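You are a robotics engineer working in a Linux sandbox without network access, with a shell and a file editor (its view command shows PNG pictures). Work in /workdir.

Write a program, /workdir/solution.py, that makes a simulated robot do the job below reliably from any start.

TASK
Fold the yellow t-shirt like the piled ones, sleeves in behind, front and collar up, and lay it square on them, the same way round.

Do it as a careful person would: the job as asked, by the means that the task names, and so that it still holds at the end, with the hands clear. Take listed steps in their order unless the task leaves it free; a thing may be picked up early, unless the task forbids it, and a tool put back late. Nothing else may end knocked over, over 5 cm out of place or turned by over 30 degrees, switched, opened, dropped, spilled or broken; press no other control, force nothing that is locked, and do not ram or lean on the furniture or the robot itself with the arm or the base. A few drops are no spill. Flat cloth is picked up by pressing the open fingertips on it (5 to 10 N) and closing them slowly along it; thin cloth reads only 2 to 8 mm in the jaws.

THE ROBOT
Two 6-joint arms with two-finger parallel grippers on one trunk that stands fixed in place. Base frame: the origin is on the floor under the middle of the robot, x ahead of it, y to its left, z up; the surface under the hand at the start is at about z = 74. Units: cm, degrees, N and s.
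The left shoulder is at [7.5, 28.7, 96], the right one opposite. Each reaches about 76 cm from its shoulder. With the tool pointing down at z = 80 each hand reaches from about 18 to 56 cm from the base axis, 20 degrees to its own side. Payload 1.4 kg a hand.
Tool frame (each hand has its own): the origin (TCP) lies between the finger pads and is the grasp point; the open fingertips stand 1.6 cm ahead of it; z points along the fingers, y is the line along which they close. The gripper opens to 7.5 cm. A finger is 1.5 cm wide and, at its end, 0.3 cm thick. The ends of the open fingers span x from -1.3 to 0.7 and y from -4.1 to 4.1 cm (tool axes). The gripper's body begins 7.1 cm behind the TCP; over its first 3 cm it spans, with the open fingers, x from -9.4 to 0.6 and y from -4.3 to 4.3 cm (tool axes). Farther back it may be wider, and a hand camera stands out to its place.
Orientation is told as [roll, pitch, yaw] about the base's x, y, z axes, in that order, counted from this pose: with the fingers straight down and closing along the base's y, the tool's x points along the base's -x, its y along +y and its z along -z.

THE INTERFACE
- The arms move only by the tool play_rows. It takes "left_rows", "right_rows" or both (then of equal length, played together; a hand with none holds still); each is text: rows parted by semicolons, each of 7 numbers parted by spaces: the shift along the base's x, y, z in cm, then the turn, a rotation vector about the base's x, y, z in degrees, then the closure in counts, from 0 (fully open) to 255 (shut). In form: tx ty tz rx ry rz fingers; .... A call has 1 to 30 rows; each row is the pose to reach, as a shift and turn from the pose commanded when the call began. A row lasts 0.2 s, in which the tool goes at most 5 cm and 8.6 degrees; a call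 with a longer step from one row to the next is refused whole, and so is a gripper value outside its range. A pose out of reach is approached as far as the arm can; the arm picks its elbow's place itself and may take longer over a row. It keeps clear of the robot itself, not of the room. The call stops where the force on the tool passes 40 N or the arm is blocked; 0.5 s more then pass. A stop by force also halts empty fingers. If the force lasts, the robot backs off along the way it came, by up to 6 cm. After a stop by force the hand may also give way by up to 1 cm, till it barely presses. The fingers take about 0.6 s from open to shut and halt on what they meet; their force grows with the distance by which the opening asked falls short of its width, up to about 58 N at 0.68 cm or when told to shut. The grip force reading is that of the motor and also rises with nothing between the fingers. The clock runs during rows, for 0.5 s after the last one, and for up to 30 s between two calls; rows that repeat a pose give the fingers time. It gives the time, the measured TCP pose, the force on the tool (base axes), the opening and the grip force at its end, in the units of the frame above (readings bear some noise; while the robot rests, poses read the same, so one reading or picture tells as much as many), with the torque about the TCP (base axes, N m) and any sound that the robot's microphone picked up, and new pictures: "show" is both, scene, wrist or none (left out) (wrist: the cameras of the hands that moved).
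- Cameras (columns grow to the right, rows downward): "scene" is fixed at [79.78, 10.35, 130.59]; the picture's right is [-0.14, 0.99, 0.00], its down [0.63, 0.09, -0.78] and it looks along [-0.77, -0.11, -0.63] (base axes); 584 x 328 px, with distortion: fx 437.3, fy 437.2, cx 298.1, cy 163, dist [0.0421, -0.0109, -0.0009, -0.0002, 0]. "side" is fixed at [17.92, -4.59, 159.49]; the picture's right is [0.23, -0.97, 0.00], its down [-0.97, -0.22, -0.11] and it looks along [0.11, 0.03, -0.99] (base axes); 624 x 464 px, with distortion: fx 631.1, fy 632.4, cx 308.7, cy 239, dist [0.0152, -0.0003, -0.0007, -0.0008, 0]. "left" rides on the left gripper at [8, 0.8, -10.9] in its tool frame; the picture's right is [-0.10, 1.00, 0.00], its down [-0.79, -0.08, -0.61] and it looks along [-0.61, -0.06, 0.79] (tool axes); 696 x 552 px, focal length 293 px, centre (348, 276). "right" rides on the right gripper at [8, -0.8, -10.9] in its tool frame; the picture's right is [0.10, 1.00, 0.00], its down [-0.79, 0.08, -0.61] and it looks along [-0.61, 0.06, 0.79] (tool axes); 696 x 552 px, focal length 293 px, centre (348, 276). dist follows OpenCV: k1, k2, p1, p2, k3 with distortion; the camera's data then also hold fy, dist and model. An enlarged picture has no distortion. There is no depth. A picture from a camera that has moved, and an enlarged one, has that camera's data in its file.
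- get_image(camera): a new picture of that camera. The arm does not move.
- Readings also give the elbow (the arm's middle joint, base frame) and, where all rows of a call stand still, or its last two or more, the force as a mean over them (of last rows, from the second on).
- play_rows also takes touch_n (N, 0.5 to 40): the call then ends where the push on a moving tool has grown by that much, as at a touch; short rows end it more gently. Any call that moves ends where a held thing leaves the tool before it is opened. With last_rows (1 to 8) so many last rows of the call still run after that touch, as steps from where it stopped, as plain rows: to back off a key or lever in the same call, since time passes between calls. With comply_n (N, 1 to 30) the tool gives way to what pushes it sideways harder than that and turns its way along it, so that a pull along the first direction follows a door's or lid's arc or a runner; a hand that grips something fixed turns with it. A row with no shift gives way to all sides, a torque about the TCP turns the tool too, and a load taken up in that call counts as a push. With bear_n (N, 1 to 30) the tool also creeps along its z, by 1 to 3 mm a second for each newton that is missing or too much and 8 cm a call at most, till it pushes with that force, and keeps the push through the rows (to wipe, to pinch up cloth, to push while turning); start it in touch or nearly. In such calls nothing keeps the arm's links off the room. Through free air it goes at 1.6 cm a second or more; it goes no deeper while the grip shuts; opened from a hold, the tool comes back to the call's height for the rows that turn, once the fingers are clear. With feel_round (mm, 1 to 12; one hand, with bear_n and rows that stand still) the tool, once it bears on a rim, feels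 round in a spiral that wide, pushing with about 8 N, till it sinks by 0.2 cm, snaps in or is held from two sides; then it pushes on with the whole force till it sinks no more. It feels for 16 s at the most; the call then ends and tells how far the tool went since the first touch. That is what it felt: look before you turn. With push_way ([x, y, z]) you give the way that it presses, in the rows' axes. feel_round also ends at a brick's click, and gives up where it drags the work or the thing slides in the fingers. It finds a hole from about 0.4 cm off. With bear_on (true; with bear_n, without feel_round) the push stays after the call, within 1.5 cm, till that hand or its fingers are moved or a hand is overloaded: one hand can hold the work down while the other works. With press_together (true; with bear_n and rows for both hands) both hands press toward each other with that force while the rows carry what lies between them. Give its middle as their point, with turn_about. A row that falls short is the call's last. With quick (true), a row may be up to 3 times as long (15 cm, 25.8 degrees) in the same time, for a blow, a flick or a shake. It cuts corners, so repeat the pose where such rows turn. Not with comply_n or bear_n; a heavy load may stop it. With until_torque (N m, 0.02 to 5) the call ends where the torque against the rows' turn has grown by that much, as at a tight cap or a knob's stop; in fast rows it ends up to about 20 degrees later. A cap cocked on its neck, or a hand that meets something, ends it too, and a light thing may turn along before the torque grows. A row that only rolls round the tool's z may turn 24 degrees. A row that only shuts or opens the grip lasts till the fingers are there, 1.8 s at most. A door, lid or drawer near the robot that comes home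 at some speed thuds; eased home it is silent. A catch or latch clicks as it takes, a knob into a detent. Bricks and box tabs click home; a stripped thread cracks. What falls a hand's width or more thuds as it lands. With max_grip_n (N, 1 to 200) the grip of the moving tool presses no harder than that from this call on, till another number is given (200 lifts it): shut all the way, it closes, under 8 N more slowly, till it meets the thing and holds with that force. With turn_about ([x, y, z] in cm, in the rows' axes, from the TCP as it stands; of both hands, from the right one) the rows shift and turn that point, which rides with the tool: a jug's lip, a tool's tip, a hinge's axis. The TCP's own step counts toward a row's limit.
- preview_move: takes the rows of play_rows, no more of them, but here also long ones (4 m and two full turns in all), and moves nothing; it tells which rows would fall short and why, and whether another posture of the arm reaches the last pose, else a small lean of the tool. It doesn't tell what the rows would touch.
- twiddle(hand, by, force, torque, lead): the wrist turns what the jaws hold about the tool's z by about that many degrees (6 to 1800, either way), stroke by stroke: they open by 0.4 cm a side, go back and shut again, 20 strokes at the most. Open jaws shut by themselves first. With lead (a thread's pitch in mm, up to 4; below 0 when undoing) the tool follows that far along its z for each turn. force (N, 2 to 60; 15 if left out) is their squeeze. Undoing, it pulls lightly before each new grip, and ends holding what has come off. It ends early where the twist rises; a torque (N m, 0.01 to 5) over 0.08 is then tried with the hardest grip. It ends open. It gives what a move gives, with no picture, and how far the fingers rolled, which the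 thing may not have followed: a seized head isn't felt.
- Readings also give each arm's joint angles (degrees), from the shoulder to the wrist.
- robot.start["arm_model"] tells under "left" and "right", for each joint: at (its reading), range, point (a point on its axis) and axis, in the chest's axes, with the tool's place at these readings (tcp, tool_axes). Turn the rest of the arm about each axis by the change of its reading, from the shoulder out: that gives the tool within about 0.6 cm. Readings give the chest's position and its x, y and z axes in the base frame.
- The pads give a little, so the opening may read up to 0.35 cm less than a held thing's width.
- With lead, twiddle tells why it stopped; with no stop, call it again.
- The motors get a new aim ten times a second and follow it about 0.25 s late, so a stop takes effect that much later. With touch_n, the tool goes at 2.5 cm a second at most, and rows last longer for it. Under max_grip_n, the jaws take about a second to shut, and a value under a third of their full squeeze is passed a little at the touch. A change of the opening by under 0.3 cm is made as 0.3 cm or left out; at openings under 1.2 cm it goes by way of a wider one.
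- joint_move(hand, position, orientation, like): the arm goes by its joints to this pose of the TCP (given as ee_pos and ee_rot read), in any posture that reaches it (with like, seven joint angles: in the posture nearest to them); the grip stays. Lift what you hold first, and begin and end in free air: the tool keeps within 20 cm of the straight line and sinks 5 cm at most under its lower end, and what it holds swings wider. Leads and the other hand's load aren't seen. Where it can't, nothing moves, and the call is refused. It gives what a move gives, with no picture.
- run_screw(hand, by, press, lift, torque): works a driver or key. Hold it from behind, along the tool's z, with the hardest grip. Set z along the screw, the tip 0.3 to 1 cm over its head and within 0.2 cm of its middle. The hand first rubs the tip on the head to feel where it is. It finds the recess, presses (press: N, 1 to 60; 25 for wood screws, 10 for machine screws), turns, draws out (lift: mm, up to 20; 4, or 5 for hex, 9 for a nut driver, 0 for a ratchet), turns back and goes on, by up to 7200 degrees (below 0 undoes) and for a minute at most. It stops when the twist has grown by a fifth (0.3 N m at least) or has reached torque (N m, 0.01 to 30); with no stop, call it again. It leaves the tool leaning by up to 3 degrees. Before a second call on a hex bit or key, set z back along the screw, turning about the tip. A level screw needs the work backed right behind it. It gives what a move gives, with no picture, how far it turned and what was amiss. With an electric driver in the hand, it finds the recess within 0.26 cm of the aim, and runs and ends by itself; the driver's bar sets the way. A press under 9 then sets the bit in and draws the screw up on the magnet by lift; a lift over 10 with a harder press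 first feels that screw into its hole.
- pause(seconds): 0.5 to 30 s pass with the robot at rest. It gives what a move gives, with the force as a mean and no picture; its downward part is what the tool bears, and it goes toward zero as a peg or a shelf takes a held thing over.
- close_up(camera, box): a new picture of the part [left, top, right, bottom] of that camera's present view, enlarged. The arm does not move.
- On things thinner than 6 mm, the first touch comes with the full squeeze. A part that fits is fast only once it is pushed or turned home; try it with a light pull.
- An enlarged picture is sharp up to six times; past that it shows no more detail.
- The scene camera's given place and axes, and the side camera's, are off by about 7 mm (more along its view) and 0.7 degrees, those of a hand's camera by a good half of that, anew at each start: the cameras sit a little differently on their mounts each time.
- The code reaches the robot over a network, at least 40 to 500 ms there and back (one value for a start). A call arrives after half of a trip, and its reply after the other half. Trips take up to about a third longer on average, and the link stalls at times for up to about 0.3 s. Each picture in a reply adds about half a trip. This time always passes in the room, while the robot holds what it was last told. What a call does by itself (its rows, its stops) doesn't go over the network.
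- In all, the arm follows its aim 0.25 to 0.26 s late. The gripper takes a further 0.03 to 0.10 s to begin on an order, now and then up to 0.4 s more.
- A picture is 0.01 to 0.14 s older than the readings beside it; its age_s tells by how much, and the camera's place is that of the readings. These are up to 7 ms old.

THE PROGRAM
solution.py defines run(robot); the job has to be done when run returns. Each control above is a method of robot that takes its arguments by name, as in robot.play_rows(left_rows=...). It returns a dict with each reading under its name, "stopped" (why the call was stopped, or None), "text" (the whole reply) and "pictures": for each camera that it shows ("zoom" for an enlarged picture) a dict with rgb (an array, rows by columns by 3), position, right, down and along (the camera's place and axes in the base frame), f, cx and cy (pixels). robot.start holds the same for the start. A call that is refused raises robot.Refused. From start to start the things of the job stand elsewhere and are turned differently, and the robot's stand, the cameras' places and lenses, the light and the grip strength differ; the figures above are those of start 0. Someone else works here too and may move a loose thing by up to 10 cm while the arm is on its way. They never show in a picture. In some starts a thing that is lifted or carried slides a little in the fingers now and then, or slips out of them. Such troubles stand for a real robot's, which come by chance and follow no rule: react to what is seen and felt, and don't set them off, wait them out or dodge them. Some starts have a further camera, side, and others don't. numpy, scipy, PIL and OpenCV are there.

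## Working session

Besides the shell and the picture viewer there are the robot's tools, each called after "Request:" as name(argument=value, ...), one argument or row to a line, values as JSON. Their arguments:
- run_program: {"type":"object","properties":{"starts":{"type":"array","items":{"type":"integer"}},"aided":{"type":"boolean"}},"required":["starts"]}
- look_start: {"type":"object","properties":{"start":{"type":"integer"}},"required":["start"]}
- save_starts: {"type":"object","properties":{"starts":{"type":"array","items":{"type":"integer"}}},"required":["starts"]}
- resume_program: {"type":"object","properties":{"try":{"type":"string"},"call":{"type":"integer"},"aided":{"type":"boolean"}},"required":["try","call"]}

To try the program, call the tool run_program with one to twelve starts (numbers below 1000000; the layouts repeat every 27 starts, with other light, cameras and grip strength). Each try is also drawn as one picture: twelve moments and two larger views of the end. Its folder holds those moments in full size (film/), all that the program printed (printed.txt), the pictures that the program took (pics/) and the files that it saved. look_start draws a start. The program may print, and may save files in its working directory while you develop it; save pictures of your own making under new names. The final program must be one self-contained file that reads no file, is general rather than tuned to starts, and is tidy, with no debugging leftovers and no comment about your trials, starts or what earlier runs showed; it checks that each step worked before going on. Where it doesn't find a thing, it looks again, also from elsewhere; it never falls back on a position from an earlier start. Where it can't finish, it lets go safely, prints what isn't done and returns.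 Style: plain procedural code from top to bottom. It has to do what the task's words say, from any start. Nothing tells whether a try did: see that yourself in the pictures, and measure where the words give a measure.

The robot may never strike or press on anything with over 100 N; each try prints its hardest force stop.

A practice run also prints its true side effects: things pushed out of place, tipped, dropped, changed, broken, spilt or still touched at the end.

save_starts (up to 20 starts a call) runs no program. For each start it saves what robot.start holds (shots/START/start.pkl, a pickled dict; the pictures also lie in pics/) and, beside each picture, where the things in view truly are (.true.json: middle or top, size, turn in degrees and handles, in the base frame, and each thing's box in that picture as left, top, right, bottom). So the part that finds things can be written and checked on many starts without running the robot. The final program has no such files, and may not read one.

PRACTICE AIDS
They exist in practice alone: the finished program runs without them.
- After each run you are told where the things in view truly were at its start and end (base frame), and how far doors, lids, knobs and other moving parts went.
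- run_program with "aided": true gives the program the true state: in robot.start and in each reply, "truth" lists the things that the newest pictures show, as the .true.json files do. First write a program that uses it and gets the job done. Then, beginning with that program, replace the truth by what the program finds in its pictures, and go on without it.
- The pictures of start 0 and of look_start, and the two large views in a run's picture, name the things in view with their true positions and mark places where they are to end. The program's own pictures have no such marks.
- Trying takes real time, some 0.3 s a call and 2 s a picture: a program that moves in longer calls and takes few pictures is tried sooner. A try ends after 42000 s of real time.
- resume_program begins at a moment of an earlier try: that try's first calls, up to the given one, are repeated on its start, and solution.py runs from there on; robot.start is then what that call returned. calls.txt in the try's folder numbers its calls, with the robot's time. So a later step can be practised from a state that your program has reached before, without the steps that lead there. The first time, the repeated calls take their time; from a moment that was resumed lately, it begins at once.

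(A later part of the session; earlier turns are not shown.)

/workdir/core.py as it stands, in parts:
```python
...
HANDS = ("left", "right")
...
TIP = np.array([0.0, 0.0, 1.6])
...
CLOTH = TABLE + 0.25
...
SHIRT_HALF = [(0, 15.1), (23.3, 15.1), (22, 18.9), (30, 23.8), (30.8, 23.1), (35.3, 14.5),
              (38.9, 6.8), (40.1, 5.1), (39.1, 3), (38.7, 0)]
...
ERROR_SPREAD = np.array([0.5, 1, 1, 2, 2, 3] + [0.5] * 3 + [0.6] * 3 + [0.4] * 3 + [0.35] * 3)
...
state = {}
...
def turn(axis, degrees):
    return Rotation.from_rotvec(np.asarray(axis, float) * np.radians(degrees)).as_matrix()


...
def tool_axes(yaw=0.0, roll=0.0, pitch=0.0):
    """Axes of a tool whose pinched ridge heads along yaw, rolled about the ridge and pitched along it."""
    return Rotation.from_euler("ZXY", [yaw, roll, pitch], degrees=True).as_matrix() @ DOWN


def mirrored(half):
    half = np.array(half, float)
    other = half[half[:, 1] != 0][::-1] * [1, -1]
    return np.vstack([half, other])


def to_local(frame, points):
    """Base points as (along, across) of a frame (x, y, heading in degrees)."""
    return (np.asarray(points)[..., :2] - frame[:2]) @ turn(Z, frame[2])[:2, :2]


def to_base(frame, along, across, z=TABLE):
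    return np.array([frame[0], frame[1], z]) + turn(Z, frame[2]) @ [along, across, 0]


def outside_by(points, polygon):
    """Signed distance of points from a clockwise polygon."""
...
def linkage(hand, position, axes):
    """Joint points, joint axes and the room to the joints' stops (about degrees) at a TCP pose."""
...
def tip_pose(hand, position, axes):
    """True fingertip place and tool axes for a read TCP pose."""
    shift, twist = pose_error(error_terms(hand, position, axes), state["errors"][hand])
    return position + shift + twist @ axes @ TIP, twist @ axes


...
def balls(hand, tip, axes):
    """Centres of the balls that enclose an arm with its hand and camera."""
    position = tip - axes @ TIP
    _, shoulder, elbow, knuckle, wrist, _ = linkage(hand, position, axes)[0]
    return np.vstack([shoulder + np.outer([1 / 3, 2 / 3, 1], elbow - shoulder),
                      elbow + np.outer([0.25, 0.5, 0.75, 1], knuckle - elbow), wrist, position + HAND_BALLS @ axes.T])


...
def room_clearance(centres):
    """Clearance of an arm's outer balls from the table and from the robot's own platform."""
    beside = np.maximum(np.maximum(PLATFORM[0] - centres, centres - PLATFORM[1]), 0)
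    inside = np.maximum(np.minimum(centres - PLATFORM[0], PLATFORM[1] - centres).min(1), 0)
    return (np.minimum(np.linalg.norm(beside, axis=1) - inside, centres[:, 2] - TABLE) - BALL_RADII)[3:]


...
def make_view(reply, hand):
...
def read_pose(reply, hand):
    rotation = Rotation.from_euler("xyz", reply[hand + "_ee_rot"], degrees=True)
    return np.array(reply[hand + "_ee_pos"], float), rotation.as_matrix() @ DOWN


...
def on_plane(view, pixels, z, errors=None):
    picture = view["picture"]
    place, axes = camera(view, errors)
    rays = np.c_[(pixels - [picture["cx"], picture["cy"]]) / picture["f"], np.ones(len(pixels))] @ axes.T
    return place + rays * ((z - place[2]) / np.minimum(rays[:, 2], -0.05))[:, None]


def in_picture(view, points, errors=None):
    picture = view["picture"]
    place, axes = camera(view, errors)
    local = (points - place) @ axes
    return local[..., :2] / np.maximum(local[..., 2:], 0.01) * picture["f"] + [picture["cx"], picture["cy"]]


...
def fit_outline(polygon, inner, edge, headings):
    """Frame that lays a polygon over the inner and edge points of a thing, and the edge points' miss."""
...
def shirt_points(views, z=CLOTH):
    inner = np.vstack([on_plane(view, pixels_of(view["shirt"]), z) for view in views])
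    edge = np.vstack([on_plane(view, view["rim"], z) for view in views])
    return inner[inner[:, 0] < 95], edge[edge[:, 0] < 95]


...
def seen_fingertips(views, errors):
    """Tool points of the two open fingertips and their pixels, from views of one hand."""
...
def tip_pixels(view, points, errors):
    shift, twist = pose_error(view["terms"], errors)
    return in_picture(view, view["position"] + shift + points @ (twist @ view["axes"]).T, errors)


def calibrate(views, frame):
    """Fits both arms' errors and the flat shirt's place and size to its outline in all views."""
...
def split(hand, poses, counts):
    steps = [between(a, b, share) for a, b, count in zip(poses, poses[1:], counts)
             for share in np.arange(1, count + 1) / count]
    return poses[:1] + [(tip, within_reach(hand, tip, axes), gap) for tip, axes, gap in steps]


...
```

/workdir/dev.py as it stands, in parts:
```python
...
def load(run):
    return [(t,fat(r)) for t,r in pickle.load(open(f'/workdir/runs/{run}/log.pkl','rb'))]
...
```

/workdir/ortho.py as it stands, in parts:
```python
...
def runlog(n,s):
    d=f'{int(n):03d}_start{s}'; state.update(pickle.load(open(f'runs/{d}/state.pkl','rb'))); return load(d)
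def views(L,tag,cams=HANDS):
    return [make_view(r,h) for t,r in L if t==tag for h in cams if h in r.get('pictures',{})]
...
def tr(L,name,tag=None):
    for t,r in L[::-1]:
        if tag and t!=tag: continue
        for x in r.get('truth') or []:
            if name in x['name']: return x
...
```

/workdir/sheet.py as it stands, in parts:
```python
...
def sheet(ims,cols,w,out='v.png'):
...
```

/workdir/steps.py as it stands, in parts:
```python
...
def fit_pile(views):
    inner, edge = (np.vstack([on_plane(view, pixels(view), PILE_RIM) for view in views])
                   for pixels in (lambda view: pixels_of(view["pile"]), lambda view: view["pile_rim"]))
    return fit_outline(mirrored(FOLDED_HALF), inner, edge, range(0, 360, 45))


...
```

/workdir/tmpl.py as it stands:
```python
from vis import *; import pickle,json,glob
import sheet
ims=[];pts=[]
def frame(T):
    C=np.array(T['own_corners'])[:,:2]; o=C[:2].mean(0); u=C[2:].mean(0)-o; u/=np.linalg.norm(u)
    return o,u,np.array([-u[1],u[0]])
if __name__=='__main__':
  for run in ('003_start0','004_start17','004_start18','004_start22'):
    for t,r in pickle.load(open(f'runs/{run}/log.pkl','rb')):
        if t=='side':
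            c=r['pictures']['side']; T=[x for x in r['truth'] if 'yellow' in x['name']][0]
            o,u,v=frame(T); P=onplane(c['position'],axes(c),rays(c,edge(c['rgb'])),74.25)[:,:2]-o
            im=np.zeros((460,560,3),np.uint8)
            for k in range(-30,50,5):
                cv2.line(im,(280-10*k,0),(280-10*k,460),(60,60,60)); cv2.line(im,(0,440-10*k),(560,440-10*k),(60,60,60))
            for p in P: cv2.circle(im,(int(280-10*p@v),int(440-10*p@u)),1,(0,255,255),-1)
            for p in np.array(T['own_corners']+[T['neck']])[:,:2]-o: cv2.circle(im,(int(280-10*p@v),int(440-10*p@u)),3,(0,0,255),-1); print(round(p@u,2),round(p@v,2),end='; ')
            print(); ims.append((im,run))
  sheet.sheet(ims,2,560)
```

```bash
cd /workdir && cat > perr.py <<'E'
import sys,re
from ortho import *
from steps import fit_pile
for a in sys.argv[1:]:
  n,runs=a.split(':')
  for s in runs.split(','):
    L=runlog(n,s); B=tr(L,'blue','pile'); f=np.r_[B['centre'][:2],B['yaw']+90]
    vs=views(L,'pile'); out=[]
    for g in [vs]+[[v] for v in vs]:
        p,m=fit_pile(g); out.append(np.r_[to_local(f,p[:2]),p[2]-f[2]].round(1))
    last=[r for t,r in L if t=='laid3'][-1]
    print(s,*out,'hands',*[np.r_[to_local(f,tip_pose(h,*read_pose(last,h))[0]),tip_pose(h,*read_pose(last,h))[0][2]].round(1) for h in HANDS])
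E
python3 perr.py 012:0,1,4,9,12,17,18,20,22,23; python3 ortho.py 012:0,4,9,12,18,23 after2 12
```

```text
0 [-0.1 -0.6  1.6] [-0.2 -0.7  1.2] [-0.  -0.5  1.7] hands [-6.7  3.3 80.5] [-6.5 -5.1 79.9]
1 [-0.1 -0.6  0.8] [-0.3 -0.7  0.6] [-0.1 -0.5  0.8] hands [-6.   3.8 80.9] [-6.  -3.9 79.9]
4 [-0.1 -0.8  1.3] [-0.3 -0.9  1.2] [ 0.  -0.3  1.7] hands [-6.8  4.  80.2] [-6.7 -4.8 79.7]
9 [-0.1 -0.7  1.8] [-0.2 -0.9  1.3] [-0.2 -0.1  0.4] hands [-7.2  3.3 81. ] [-6.4 -5.2 80. ]
12 [-0.1 -0.4  1.1] [-0.2 -0.4  0.9] [-0.1 -0.4  1.4] hands [-6.2  4.3 81. ] [-6.2 -2.  79.8]
17 [-0.1 -0.4  1.3] [-0.1 -0.6  1. ] [-0.2  0.1 -0. ] hands [-7.3  2.4 80.8] [-6.9 -4.5 80.4]
18 [-0.5 -0.   0.5] [-0.6 -0.1  0.5] [-0.4  0.3  1.2] hands [-7.   4.6 80.8] [-6.7 -4.1 79.7]
20 [-0.3 -0.2  0.3] [-0.3 -0.6  0.3] [-0.3  0.4 -1.2] hands [-6.7  3.8 81.6] [-6.9 -4.7 79.9]
22 [-0.8 -0.2  0.1] [-0.8 -0.3  0.3] [-0.9  0.3 -0.3] hands [-7.2  4.3 80.4] [-7.  -4.5 79.8]
23 [ 0.3 -0.7  1.5] [ 0.3 -0.8  0.6] [ 0.4 -0.4  1.3] hands [-7.1  3.9 80.3] [-7.  -2.9 80. ]
```

View /workdir/v.png

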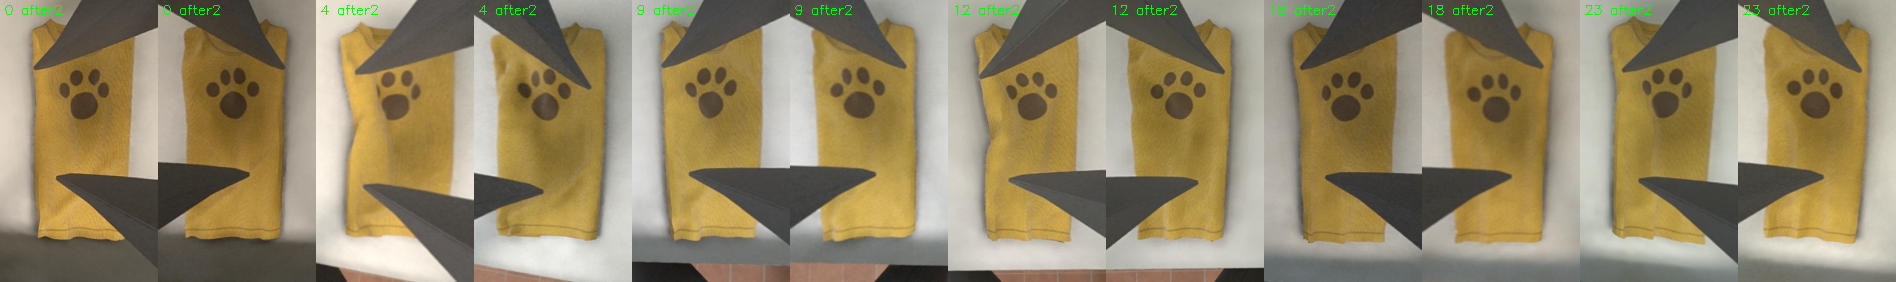

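```bash
cd /workdir && cat > perr2.py <<'E'
from ortho import *
import steps
from steps import fit_pile
R=[]
for s in '0,1,4,9,12,17,18,20,22,23'.split(','):
    L=runlog(12,s); B=tr(L,'blue','pile'); f=np.r_[B['centre'][:2],B['yaw']+90]; vs=views(L,'pile'); out=[]
    for z in (77.3,77.7,78.1):
        steps.PILE_RIM=z; p,m=fit_pile(vs); out.append(np.r_[to_local(f,p[:2]),p[2]-f[2],np.percentile(abs(m),80)])
    R.append(out)
print(np.mean(R,0),np.std(R,0))
E
python3 perr2.py; cat > reach2.py <<'E'
import json,numpy as np
from core import *
from tmpl import frame
for n in range(27):
    th={}
    for c in ('left','right','scene','side'):
        try:
            for t in json.load(open(f'/workdir/shots/{n}/pics/000_{c}.true.json'))['things']: th[t['name']]=t
        except FileNotFoundError: pass
    B=[t for t in th.values() if 'blue' in t['name']][0]; p=np.r_[B['centre'][:2],B['yaw']+90]
    o,u,v=frame([t for t in th.values() if 'yellow' in t['name']][0])
    d=lambda a:np.linalg.norm(to_base(p,a,4.5)[:2]-[6,30])
    print(n,'shirt',np.round(o+20*u),round(np.degrees(np.arctan2(u[1],u[0]))),'pile',p,'over %.1f mid %.1f end %.1f'%(d(11.5),d(2),d(-6.9)),'*'*int(max(0,max(d(11.5),d(-6.9))-72)))
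E
python3 reach2.py; grep '^way' runs/012_start12/trace.txt | tail -9 | cut -c1-200
```

```text
[[-0.21 -0.47  1.02  0.9 ]
 [-0.2  -0.48  0.95  1.08]
 [-0.2  -0.47  1.03  1.26]] [[0.28 0.24 0.55 0.06]
 [0.27 0.22 0.72 0.06]
 [0.27 0.22 0.84 0.08]]
0 shirt [40.  5.] 2 pile [ 37.  -39.2  24. ] over 72.3 mid 71.4 end 71.6 
1 shirt [39.  3.] -3 pile [ 33.4 -41.2  25. ] over 71.9 mid 71.7 end 72.6 
2 shirt [41.  2.] 3 pile [ 30.3 -39.5  26. ] over 68.7 mid 68.9 end 70.4 
3 shirt [38.  0.] 3 pile [ 38. -43.  28.] over 75.2 mid 75.1 end 76.1 ****
4 shirt [45. 11.] 8 pile [ 42.8 -34.1  11. ] over 74.4 mid 70.4 end 67.6 **
5 shirt [41. 14.] -6 pile [ 38.4 -31.8   4. ] over 71.3 mid 66.6 end 63.0 
6 shirt [38.  3.] -3 pile [ 39.5 -39.1   1. ] over 78.5 mid 73.6 end 69.9 ******
7 shirt [45.  0.] 3 pile [ 40.  -42.8   9. ] over 80.1 mid 76.6 end 74.3 ********
8 shirt [41. -2.] -6 pile [ 38.2 -43.9  34. ] over 74.8 mid 75.8 end 77.8 *****
9 shirt [40.  8.] 2 pile [ 40.6 -34.9   5. ] over 74.9 mid 70.3 end 66.9 **
10 shirt [53.  0.] 0 pile [ 36.1 -40.7   0. ] over 78.2 mid 73.6 end 70.1 ******
11 shirt [41. -2.] 6 pile [ 32.7 -44.8  -6. ] over 81.3 mid 76.3 end 72.5 *********
12 shirt [45.  2.] -1 pile [ 43.2 -41.2  30. ] over 76.2 mid 75.8 end 76.5 ****
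13 shirt [41.  5.] 0 pile [ 25.2 -32.8   6. ] over 64.6 mid 61.7 end 60.2 
14 shirt [40.  4.] 14 pile [ 36.4 -40.  -27. ] over 83.0 mid 75.1 end 68.1 ***********
15 shirt [41. -6.] 0 pile [ 42.1 -49.3  22. ] over 83.9 mid 82.8 end 82.6 ***********
16 shirt [40. 10.] 3 pile [ 27.8 -30.3  21. ] over 60.5 mid 59.6 end 60.2 
17 shirt [43.  5.] -5 pile [ 34.4 -38.4  -2. ] over 75.8 mid 70.9 end 67.2 ***
18 shirt [43.  6.] 3 pile [ 32.9 -37.8  18. ] over 70.2 mid 68.6 end 68.3 
19 shirt [41. 10.] 12 pile [ 32.9 -33.1  38. ] over 62.1 mid 63.7 end 66.5 
20 shirt [42. 14.] 7 pile [ 33.5 -26.7 -31. ] over 70.9 mid 62.4 end 54.8 
21 shirt [41. -1.] 13 pile [ 40.1 -42.6 -28. ] over 87.3 mid 79.3 end 72.0 ***************
22 shirt [48.  5.] 8 pile [ 36.9 -35.7  15. ] over 71.2 mid 68.6 end 67.2 
23 shirt [43.  8.] 4 pile [ 40.2 -34.3  10. ] over 73.2 mid 69.2 end 66.6 *
24 shirt [42.  4.] 8 pile [ 35.1 -40.5  15. ] over 74.3 mid 72.1 end 71.2 **
25 shirt [42.  2.] -2 pile [ 44.1 -41.9  -5. ] over 84.7 mid 78.8 end 73.9 ************
26 shirt [40. -3.] 2 pile [ 38.7 -46.8  10. ] over 82.6 mid 79.6 end 77.7 **********
way l [45.43  4.93 79.25] [-91.45  -0.   -47.61] r [45.26 -1.67 79.25] [-86.45  -0.01  40.59] 0.11023725112112359 [ 0. -0.  0.]
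way l [45.43  4.93 97.1 ] [-91.45  -0.   -54.5 ] r [45.26 -1.67 97.1 ] [-86.46   0.01  47.37] 0.10108988733122763 [ 0. -0.  0.]
way l [47.7 -7.2 97.1] [-80.68   0.   -54.5 ] r [ 48.77 -13.71  97.1 ] [-78.99   3.44  46.89] 0.2971851715500102 [-0.01  0.01  0.  ]
way l [ 50.02 -19.78  97.1 ] [-69.22   0.68 -56.86] r [ 52.33 -25.97  97.1 ] [-76.4   19.3   35.29] 1.6473148087605245 [-0.07  0.06  0.  ]
way l [ 52.   -31.78  97.1 ] [-57.38   1.44 -85.92] r [ 55.42 -37.43  97.1 ] [-68.6   30.51  16.88] 3.512156595101126 [-0.45  0.43  0.  ]
way l [ 46.31 -35.38  92.08] [-59.54   4.56 -81.18] r [ 49.73 -41.03  92.08] [-65.7   23.52  19.9 ] 2.814923348011137 [-0.26  0.38  0.  ]
way l [ 41.28 -38.32  86.27] [-62.42   9.32 -80.85] r [ 44.7  -43.97  86.27] [-62.05  19.96  24.37] 2.423057114233843 [-0.26  0.49  0.  ]
way l [ 37.38 -39.91  82.5 ] [-72.06  27.99 -77.5 ] r [ 40.8  -45.56  82.5 ] [-60.15  23.68  29.65] 2.7618184226823073 [-0.48  1.13  0.  ]
way l [ 35.02 -40.6   80.2 ] [-83.58  44.63 -70.81] r [ 38.44 -46.25  80.2 ] [-59.02  22.18  31.86] 3.845257619576551 [-0.66  1.76  0.  ]
```

```bash
cd /workdir && cat > reach3.py <<'E'
import json,numpy as np
from core import *
np.set_printoptions(precision=1,suppress=True,linewidth=170)
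for n in (1,3,6,7,8,10,11,12,14,15,21,25,26):
    th={}
    for c in ('left','right','scene','side'):
        try:
            for t in json.load(open(f'/workdir/shots/{n}/pics/000_{c}.true.json'))['things']: th[t['name']]=t
        except FileNotFoundError: pass
    B=[t for t in th.values() if 'blue' in t['name']][0]; p=np.r_[B['centre'][:2],B['yaw']+90]
    out=[]
    for phi in (0,20,35):
        w=turn(Z,phi)[:2,0]; g=np.array([-6.9,4.5]); D=(np.array([10.5,8.5])-g)@w+1
        out.append(np.array([np.linalg.norm(to_base(p,*(g+d*w))[:2]-[6,30]) for d in (D,13,9,5,0)]))
    print(n,*out)
state['errors']={h:np.zeros(18) for h in HANDS}
for z in (80.2,82.5,85,88,92,97):
    row=[]
    for pitch in (-55,-63,-70,-80,-90):
        for r in np.arange(80,60,-.25):
            tip=np.array([6+r*np.cos(np.radians(-65)),30+r*np.sin(np.radians(-65)),z]); A=tool_axes(-70,20 if z<83 else 10,pitch)
            if linkage('left',tip-A@TIP,A)[2].min()>4: break
        row.append(f'{pitch}:{r:.1f}({room_clearance(balls("left",tip,A)).min():.1f})')
    print(z,*row)
E
python3 reach3.py
```

```text
1 [71.9 71.6 71.7 72.  72.6] [65.4 67.2 68.6 70.3 72.6] [61.6 64.2 66.6 69.2 72.6]
3 [75.2 75.  75.1 75.4 76.1] [68.7 70.5 72.  73.7 76.1] [64.9 67.6 70.  72.6 76.1]
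6 [78.5 75.6 73.7 71.9 69.9] [72.8 71.4 70.7 70.2 69.9] [68.  68.  68.4 68.9 69.9]
7 [80.1 78.  76.7 75.5 74.3] [74.  73.6 73.6 73.8 74.3] [69.3 70.2 71.3 72.5 74.3]
8 [74.8 75.3 75.8 76.6 77.8] [68.5 70.9 72.9 75.  77.8] [65.1 68.2 71.  74.  77.8]
10 [78.2 75.5 73.6 72.  70.1] [72.4 71.2 70.6 70.3 70.1] [67.5 67.8 68.3 69.  70.1]
11 [81.3 78.4 76.4 74.5 72.5] [75.6 74.2 73.4 72.9 72.5] [70.7 70.8 71.1 71.6 72.5]
12 [76.2 75.8 75.8 75.9 76.5] [69.7 71.3 72.7 74.3 76.5] [65.8 68.3 70.7 73.2 76.5]
14 [83.  78.5 75.2 72.  68.1] [79.1 75.4 73.  70.7 68.1] [74.5 72.5 71.  69.6 68.1]
15 [83.9 83.1 82.8 82.6 82.6] [77.5 78.6 79.6 80.9 82.6] [73.4 75.5 77.5 79.7 82.6]
21 [87.3 82.7 79.3 76.  72. ] [83.6 79.8 77.2 74.8 72. ] [79.1 77.  75.2 73.7 72. ]
25 [84.7 81.3 78.8 76.6 73.9] [79.4 77.3 76.  75.  73.9] [74.6 74.  73.7 73.7 73.9]
26 [82.6 80.8 79.6 78.7 77.7] [76.4 76.3 76.5 76.9 77.7] [71.8 72.9 74.2 75.7 77.7]
80.2 -55:71.8(4.2) -63:74.0(2.1) -70:75.5(0.4) -80:77.0(-2.0) -90:77.2(-4.3)
82.5 -55:71.5(6.5) -63:74.0(4.4) -70:75.8(2.7) -80:77.2(0.3) -90:77.8(-2.0)
85 -55:71.0(9.0) -63:73.8(6.9) -70:75.5(5.0) -80:77.2(2.5) -90:78.0(0.1)
88 -55:70.5(11.9) -63:73.2(9.9) -70:75.2(8.0) -80:77.5(5.5) -90:78.2(3.1)
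92 -55:69.5(13.0) -63:72.5(13.6) -70:74.8(12.0) -80:77.2(9.5) -90:78.5(7.1)
97 -55:68.0(15.5) -63:71.2(15.5) -70:73.8(15.7) -80:76.5(14.5) -90:78.2(12.1)
```

View /workdir/runs/012_start12/film.png

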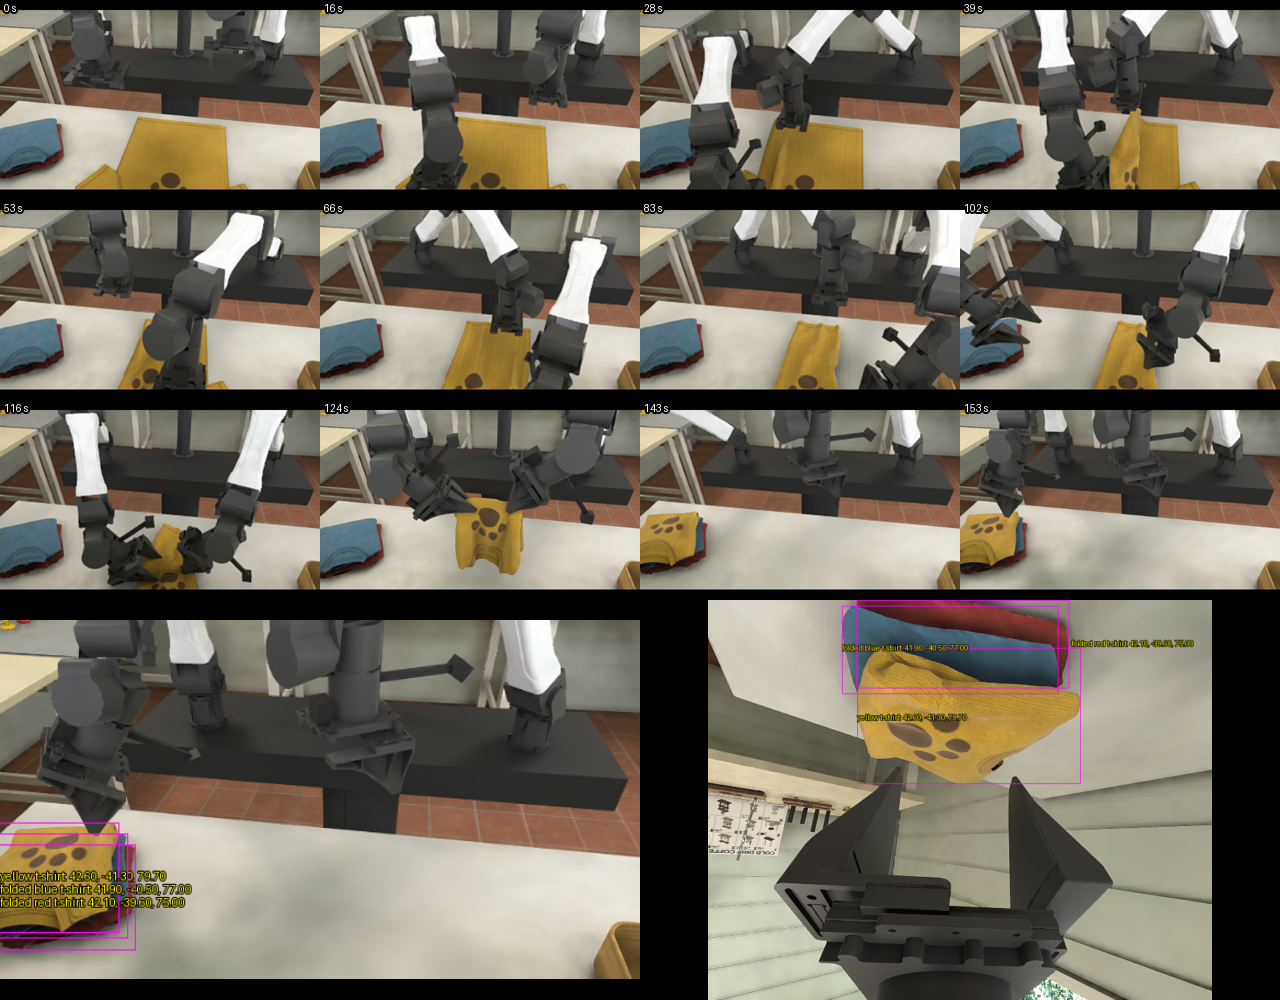

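```bash
cd /workdir && python3 - <<'E'
from ortho import *
L=runlog(12,12)
for t,r in L:
    for x in r.get('truth') or []:
        if 'blue' in x['name'] and t[-1] in '3w': print(t,x['centre'],x['yaw'])
E
grep -A2 'laid3\|open3\|away' runs/012_start12/trace.txt | cut -c1-140
```

```text
hover3 [43.2, -41.2, 77.0] -60.0
hover3 [43.2, -41.2, 77.0] -60.0
pinch3 [43.2, -41.2, 77.0] -60.0
pinch3 [43.2, -41.2, 77.0] -60.0
pinch3 [43.2, -41.2, 77.0] -60.0
pinch3 [43.2, -41.2, 77.0] -60.0
pinch3 [43.2, -41.2, 77.0] -60.0
pinch3 [43.2, -41.2, 77.0] -60.0
pinch3 [43.2, -41.2, 77.0] -60.0
pinch3 [43.2, -41.2, 77.0] -60.0
pinch3 [43.2, -41.2, 77.0] -60.0
apex3 [43.2, -41.2, 77.0] -60.0
apex3 [43.2, -41.2, 77.0] -60.0
apex3 [43.2, -41.2, 77.0] -60.0
over3 [43.2, -41.2, 77.0] -60.0
over3 [43.2, -41.2, 77.0] -60.0
over3 [43.2, -41.2, 77.0] -60.0
over3 [43.2, -41.2, 77.0] -60.0
laid3 [43.2, -41.2, 77.0] -60.0
laid3 [43.2, -41.2, 77.0] -60.0
open3 [41.9, -40.5, 77.0] -65.0
open3 [41.9, -40.5, 77.0] -65.0
after3 [41.9, -40.5, 77.0] -65.0
after3 [41.9, -40.5, 77.0] -65.0
after3 [41.9, -40.5, 77.0] -65.0
after3 [41.9, -40.5, 77.0] -65.0
low [41.9, -40.5, 77.0] -65.0
low [41.9, -40.5, 77.0] -65.0
#73 [laid3] play_rows n=8 t=132.7 real=5094
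    l tip=[ 42.56 -37.36  87.64] rot=[32.8, -77.6, -94.8] F=[-4.7, 8.8, 2.3] gap=0.73 g=37.9
    r tip=[ 46.69 -42.65  87.69] rot=[23.0, 20.5, -57.0] F=[-5.8, 5.3, -0.9] gap=0.65 g=32.8
#74 [laid3] play_rows n=8 t=135.1 real=5264
    l tip=[ 35.65 -40.61  80.96] rot=[73.3, -43.3, -147.0] F=[-1.5, 3.5, 3.4] gap=0.7 g=38.2
    r tip=[ 38.82 -46.02  79.8 ] rot=[25.4, 28.5, -48.4] F=[1.2, 1.0, 1.8] gap=0.65 g=33.0
#75 [open3] play_rows n=6 t=137.0 real=5382
    l tip=[ 34.68 -39.1   81.42] rot=[71.5, -41.7, -147.0] F=[2.6, -10.0, -1.7] gap=3.51 g=0.0
    r tip=[ 38.6  -47.17  81.7 ] rot=[25.2, 26.5, -48.3] F=[4.9, -4.4, -2.1] gap=3.38 g=0.0
#76 [open3] play_rows n=5 t=139.3 real=5437
    l tip=[ 35.99 -36.58  90.56] rot=[71.5, -42.3, -147.2] F=[2.3, -7.5, -1.7] gap=4.11 g=0.1
    r tip=[ 39.16 -50.05  89.97] rot=[25.9, 15.5, -53.9] F=[2.0, -2.5, -1.0] gap=3.98 g=0.1
#77 [away] play_rows n=15 t=143.0 real=5444
    l tip=[34.18  5.1  94.46] rot=[0.0, -0.5, -60.4] F=[-3.8, 3.7, -1.4] gap=7.36 g=0.3
#78 [after3] play_rows n=6 t=145.1 real=5448
```

```bash
cd /workdir && cat sheet.py | head -40; python3 sheet.py 4 400 012:0,9,12,20 hover1,hover2,hover3,over3 left,right
```

```text
import sys,pickle,cv2,numpy as np
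def sheet(ims,cols,w,out='v.png'):
    o=[]
    for im,lab in ims:
        im=cv2.resize(im,(w,int(w*im.shape[0]/im.shape[1])),interpolation=cv2.INTER_AREA if w<im.shape[1] else cv2.INTER_CUBIC)
        cv2.putText(im,lab,(4,14),0,.45,(0,255,0),1); o.append(im)
    rows=[]
    for i in range(0,len(o),cols):
        r=o[i:i+cols]; H=max(x.shape[0] for x in r)
        r=np.hstack([np.pad(x,((0,H-x.shape[0]),(0,0),(0,0))) for x in r]); rows.append(np.pad(r,((0,0),(0,cols*w-r.shape[1]),(0,0))))
    cv2.imwrite(out,np.vstack(rows))
if __name__=='__main__':
    from dev import load
    cols,w=int(sys.argv[1]),int(sys.argv[2]); n,runs=sys.argv[3].split(':'); tags=sys.argv[4].split(','); cams=sys.argv[5].split(',')
    crop=[float(x) for x in sys.argv[6].split(',')] if len(sys.argv)>6 else None
    ims=[]
    for run in runs.split(','):
        for t,r in load(f'{int(n):03d}_start{run}/'):
            if t in tags or tags==['all']:
                for c in cams:
                    if c in r.get('pictures',{}):
                        im=r['pictures'][c]['rgb'][:,:,::-1].copy()
                        if crop:
                            H,W=im.shape[:2]; im=im[int(crop[1]*H):int(crop[3]*H),int(crop[0]*W):int(crop[2]*W)].copy()
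                        im=(255*(im/255.)**.8).astype(np.uint8)
                        ims.append((im,f'{run} {t} {c}'))
    sheet(ims,cols,w,sys.argv[7] if len(sys.argv)>7 else 'v.png')
```

View /workdir/v.png

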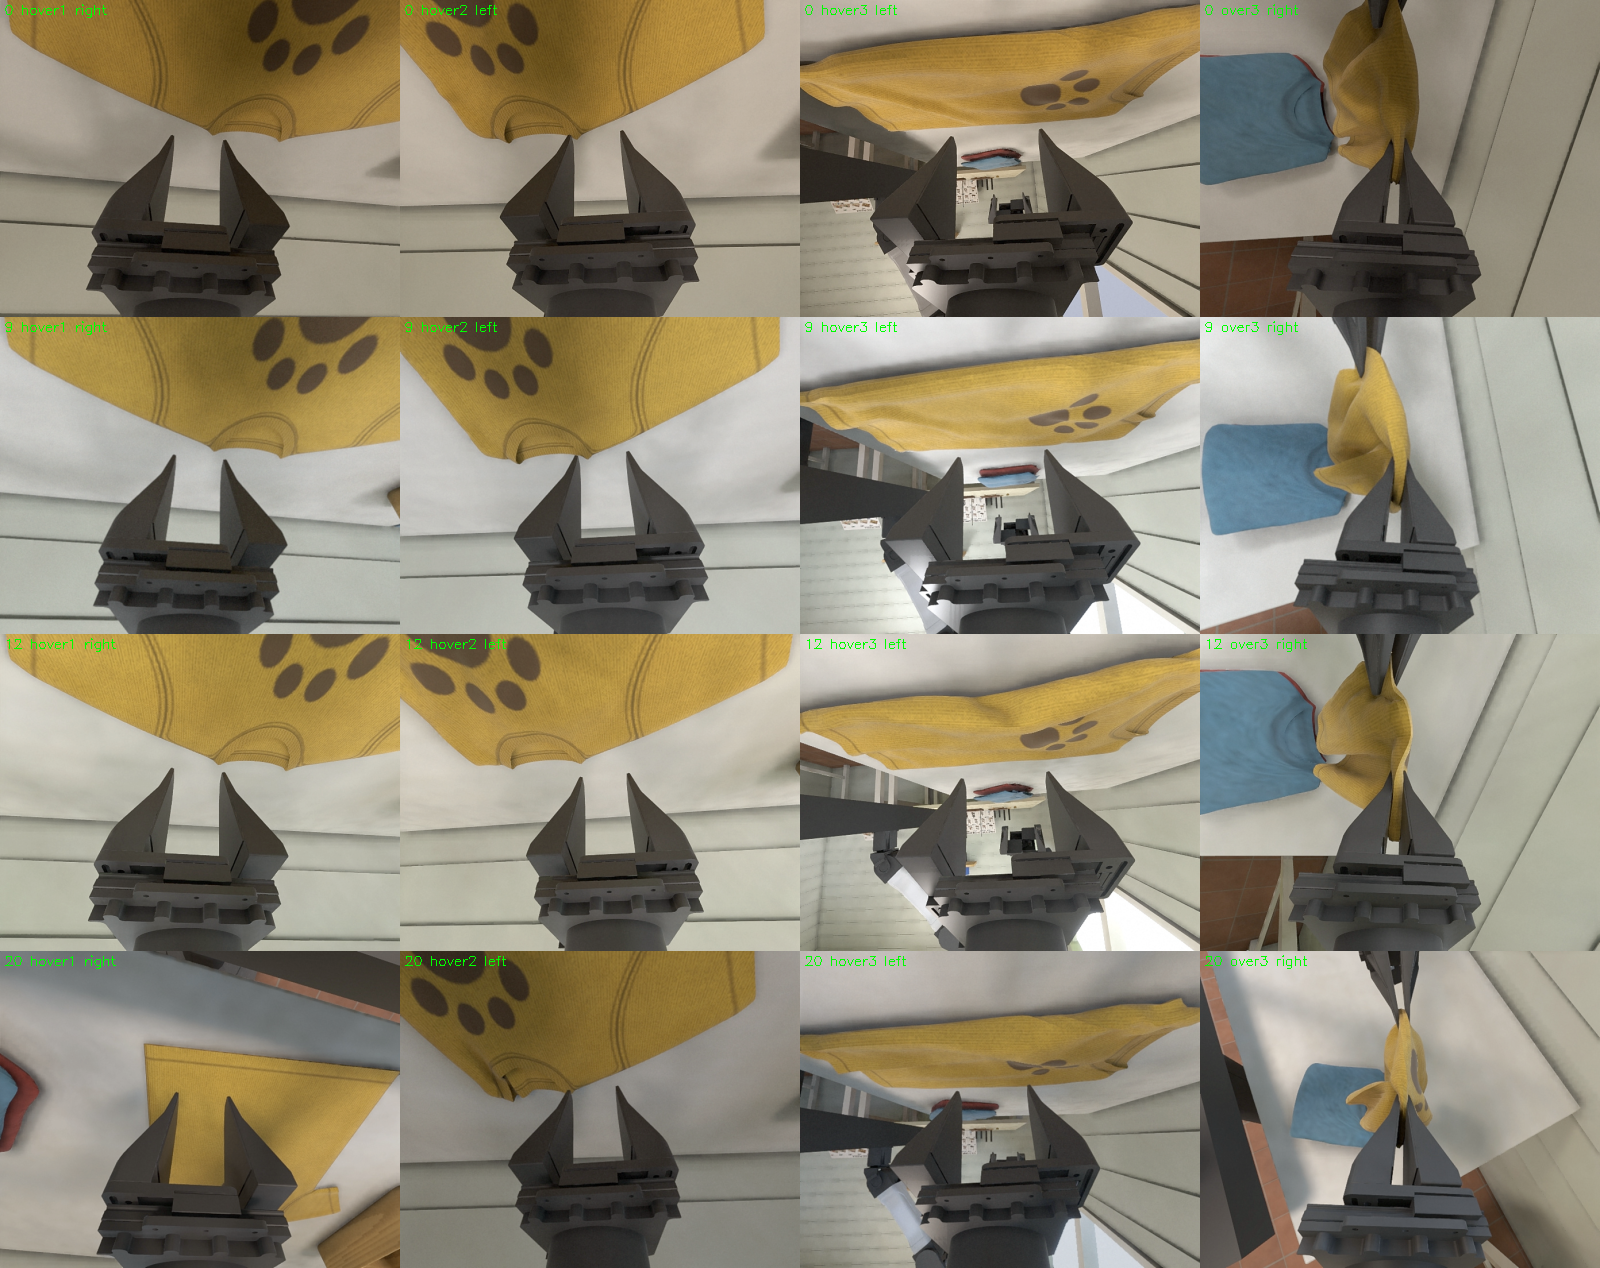

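```bash
cd /workdir && python3 sheet.py 4 450 012:0,1,4,9,17,18,22,20 low right 0.15,0,0.85,0.5 v2.png; cat > res.py <<'E'
import sys
from ortho import *
import sheet
n,s=sys.argv[1].split(':'); L=runlog(n,s)
vs=[make_view(L[0][1],h) for h in HANDS]+views(L,'survey')
frame,_=fit_outline(mirrored(SHIRT_HALF),*shirt_points(vs),range(0,360,45))
e,frame,outline,worst=calibrate(vs,frame); print(frame,worst); print(e)
ims=[]
for v in vs:
    im=v['picture']['rgb'][:,:,::-1].copy()
    uv=in_picture(v,np.array([to_base(frame,a,b,CLOTH) for a,b in outline]),e[v['hand']])
    cv2.polylines(im,[uv.round().astype(np.int32)],True,(255,0,0),1)
    for p in v['rim'].round().astype(int): im[p[1],p[0]]=(0,0,255)
    m=abs(outside_by(to_local(frame,on_plane(v,v['rim'],CLOTH,e[v['hand']])),outline))
    ims.append((im,f"{v['hand']} {np.percentile(m,[50,90]).round(2)}"))
sheet.sheet(ims,4,480)
E
python3 res.py 012:20
```

```text
[22.2  12.47  6.54] 0.20548709682030497
{'left': array([-0.39, -1.5 ,  0.49, -0.72, -2.33,  3.87, -0.7 ,  0.03, -0.04, -1.11, -0.45,  0.07, -0.58,  1.39, -0.09,  0.05,  0.46, -0.99]), 'right': array([-0.34, -0.24, -0.33,  3.43,  1.4 ,  2.55, -0.42,  0.13, -0.28,  0.77,  0.81, -0.67, -0.07, -0.02,  0.1 ,  0.29, -0.3 ,  0.47])}
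```

View /workdir/v2.png

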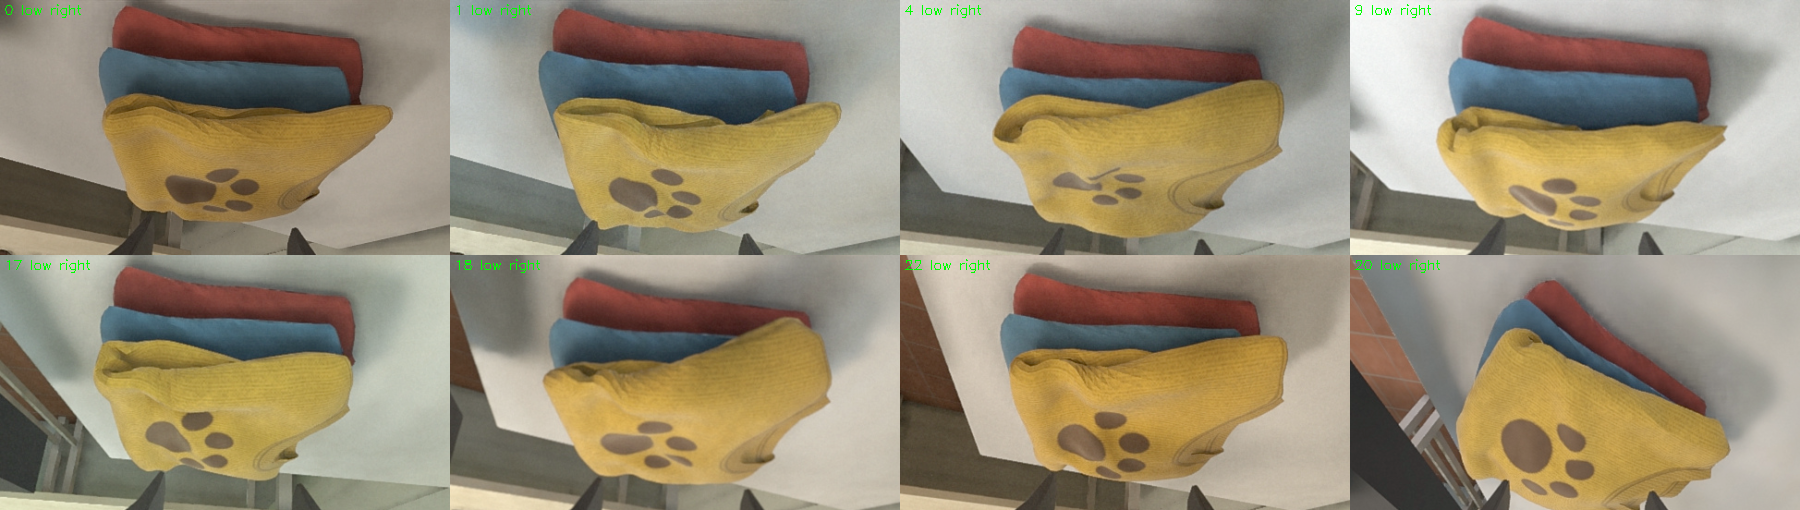

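View /workdir/v.png

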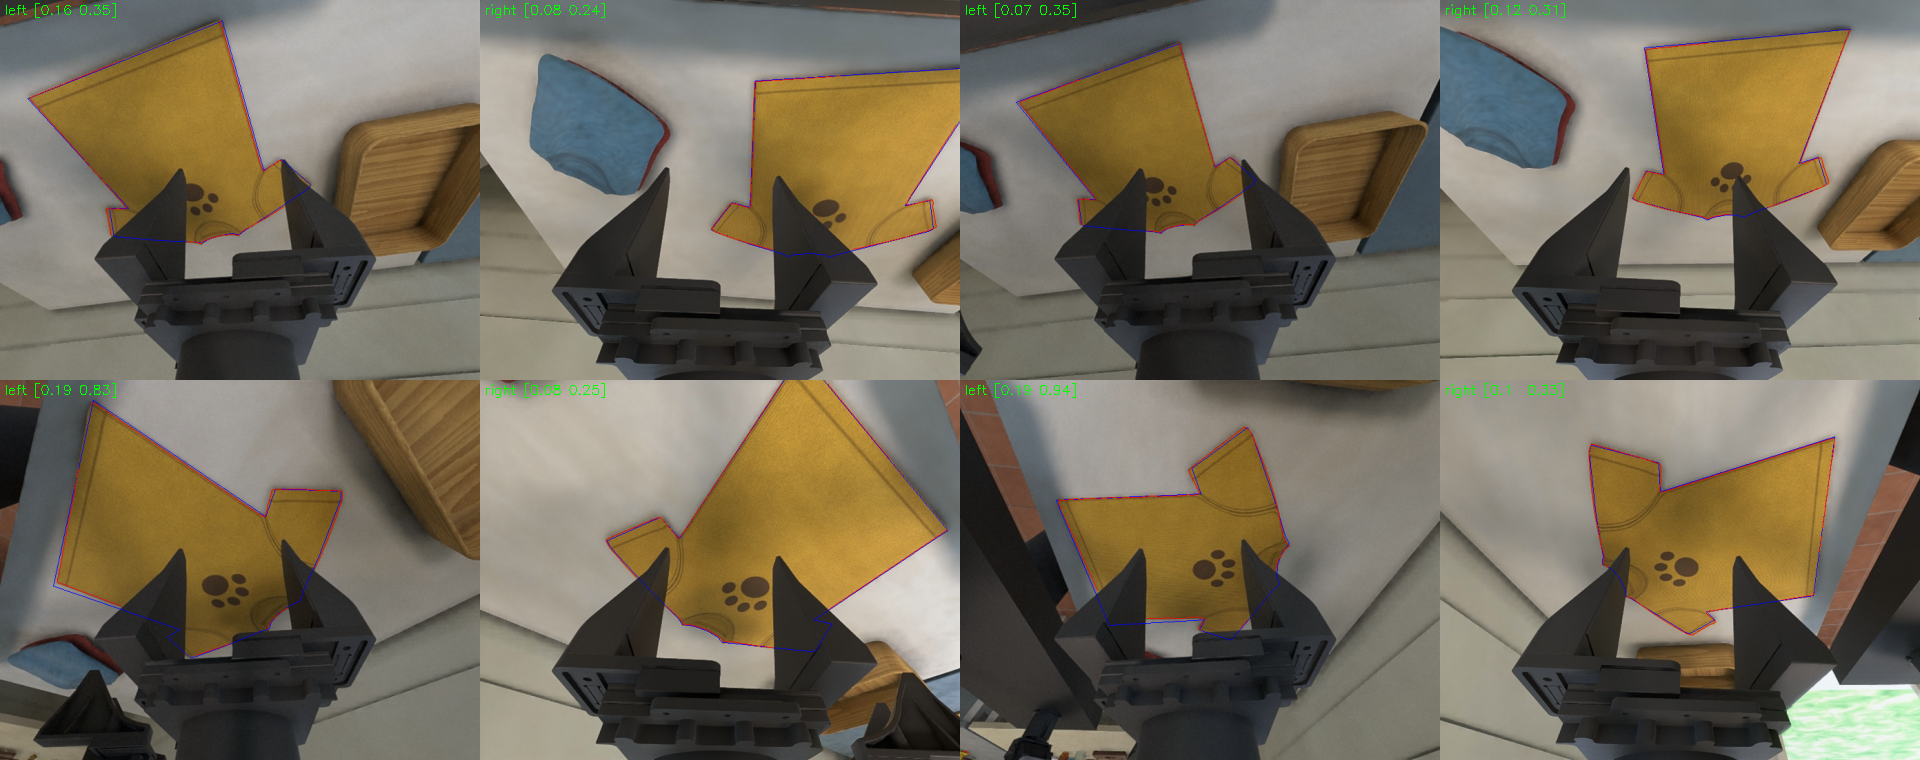

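```bash
cd /workdir && cat > res2.py <<'E'
import sys,core
from ortho import *
for run in sys.argv[1:]:
  n,s=run.split(':'); L=runlog(n,s)
  vs=[make_view(L[0][1],h) for h in HANDS]+views(L,'survey')
  frame0,_=fit_outline(mirrored(SHIRT_HALF),*shirt_points(vs),range(0,360,45))
  base=core.ERROR_SPREAD.copy()
  for name,idx,k in (('as is',[],1),('mount rot',range(12,15),5),('mount pos',range(15,18),5),('joints',range(6),3),('shift',range(6,12),4)):
    core.ERROR_SPREAD=base.copy(); core.ERROR_SPREAD[list(idx)]*=k
    e,frame,outline,worst=calibrate(vs,frame0); print(name,frame,round(worst,2),e['left'].round(1))
    own=[v for v in vs if v['hand']=='left']; p,px=seen_fingertips(own,np.zeros(18))
    print('   tips',(tip_pixels(own[0],p,e['left'])-px).ravel(),'raw',(tip_pixels(own[0],p,np.zeros(18))-px).ravel())
  core.ERROR_SPREAD=base
  print({k:v for k,v in own[0]['picture'].items() if k!='rgb'})
E
python3 res2.py 012:20 012:0
```

```text
as is [22.2  12.47  6.54] 0.21 [-0.4 -1.5  0.5 -0.7 -2.3  3.9 -0.7  0.  -0.  -1.1 -0.5  0.1 -0.6  1.4 -0.1  0.1  0.5 -1. ]
   tips [-0.51  0.29  0.69 -0.28] raw [ 5.76  0.91 16.63  0.11]
mount rot [22.39 12.36  6.31] 0.27 [-0.2 -1.6  0.7 -1.8 -1.3  4.7 -1.3 -0.3 -0.1 -1.7  0.2  0.2 -1.4  2.8 -0.5 -0.3  0.2 -1.2]
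   tips [-0.66  0.29  0.82 -0.34] raw [ 5.76  0.91 16.63  0.11]
mount pos [22.17 12.48  6.56] 0.21 [-0.4 -1.5  0.5 -0.8 -2.4  3.8 -0.8  0.  -0.  -1.1 -0.5  0.  -0.5  1.5 -0.   0.1  0.5 -1.1]
   tips [ 0.1   0.14 -0.13 -0.35] raw [ 5.76  0.91 16.63  0.11]
joints [22.21 12.45  5.93] 0.2 [-1.2 -3.5  2.8 -1.6 -2.5  3.7 -0.8 -0.   0.  -0.5 -0.3 -0.  -0.4  1.5 -0.1  0.   0.5 -1. ]
   tips [-0.6   0.16  0.88 -0.16] raw [ 5.76  0.91 16.63  0.11]
shift [22.19 12.58  6.56] 0.2 [-0.  -1.   0.2 -1.3 -2.5  4.2 -1.   0.1  0.2 -1.8 -0.7  0.3 -0.5  1.6 -0.1  0.   0.5 -1. ]
   tips [-0.45  0.36  0.7  -0.17] raw [ 5.76  0.91 16.63  0.11]
{'position': array([ 22.08,  26.72, 106.  ]), 'right': array([0.11, 0.99, 0.  ]), 'down': array([ 0.78, -0.09,  0.62]), 'along': array([ 0.61, -0.06, -0.79]), 'f': 293.0, 'cx': 348.0, 'cy': 276.0, 'age_s': 0.08}
as is [19.97  4.21  2.11] 0.08 [ 0.1 -0.   0.1  0.2  1.  -2.2 -0.1 -0.  -0.1  0.2  0.1  0.1  0.2 -0.3 -0.  -0.4  0.4 -0.1]
   tips [ 0.22 -0.17  0.01  0.23] raw [9.04 9.42 6.82 9.92]
mount rot [19.95  4.19  2.28] 0.09 [ 0.   0.1 -0.   0.3  0.9 -2.3 -0.   0.  -0.   0.2  0.   0.1  0.4 -0.5 -0.1 -0.4  0.4 -0. ]
   tips [ 0.21 -0.28  0.02  0.37] raw [9.04 9.42 6.82 9.92]
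mount pos [19.98  4.22  2.13] 0.08 [ 0.1 -0.1  0.2  0.2  1.  -2.2 -0.1 -0.  -0.1  0.2  0.1  0.1  0.3 -0.3  0.  -0.5  0.4 -0.1]
   tips [ 0.05 -0.19  0.01  0.12] raw [9.04 9.42 6.82 9.92]
joints [19.92  4.23  2.23] 0.08 [ 0.2 -0.2  0.4  0.1  1.  -2.2 -0.1 -0.  -0.1  0.2  0.1  0.1  0.2 -0.3 -0.  -0.4  0.4 -0.1]
   tips [ 0.23 -0.13  0.01  0.21] raw [9.04 9.42 6.82 9.92]
shift [19.9   4.29  1.9 ] 0.08 [ 0.  -0.   0.2  0.1  1.  -2.  -0.2 -0.1 -0.   0.2  0.2  0.2  0.2 -0.3 -0.  -0.4  0.4 -0.1]
   tips [ 0.22 -0.14  0.    0.23] raw [9.04 9.42 6.82 9.92]
{'position': array([ 18.11,   8.86, 111.36]), 'right': array([ 0.11,  0.99, -0.  ]), 'down': array([ 0.78, -0.08,  0.62]), 'along': array([ 0.61, -0.07, -0.79]), 'f': 293.0, 'cx': 348.0, 'cy': 276.0, 'age_s': 0.036}
```

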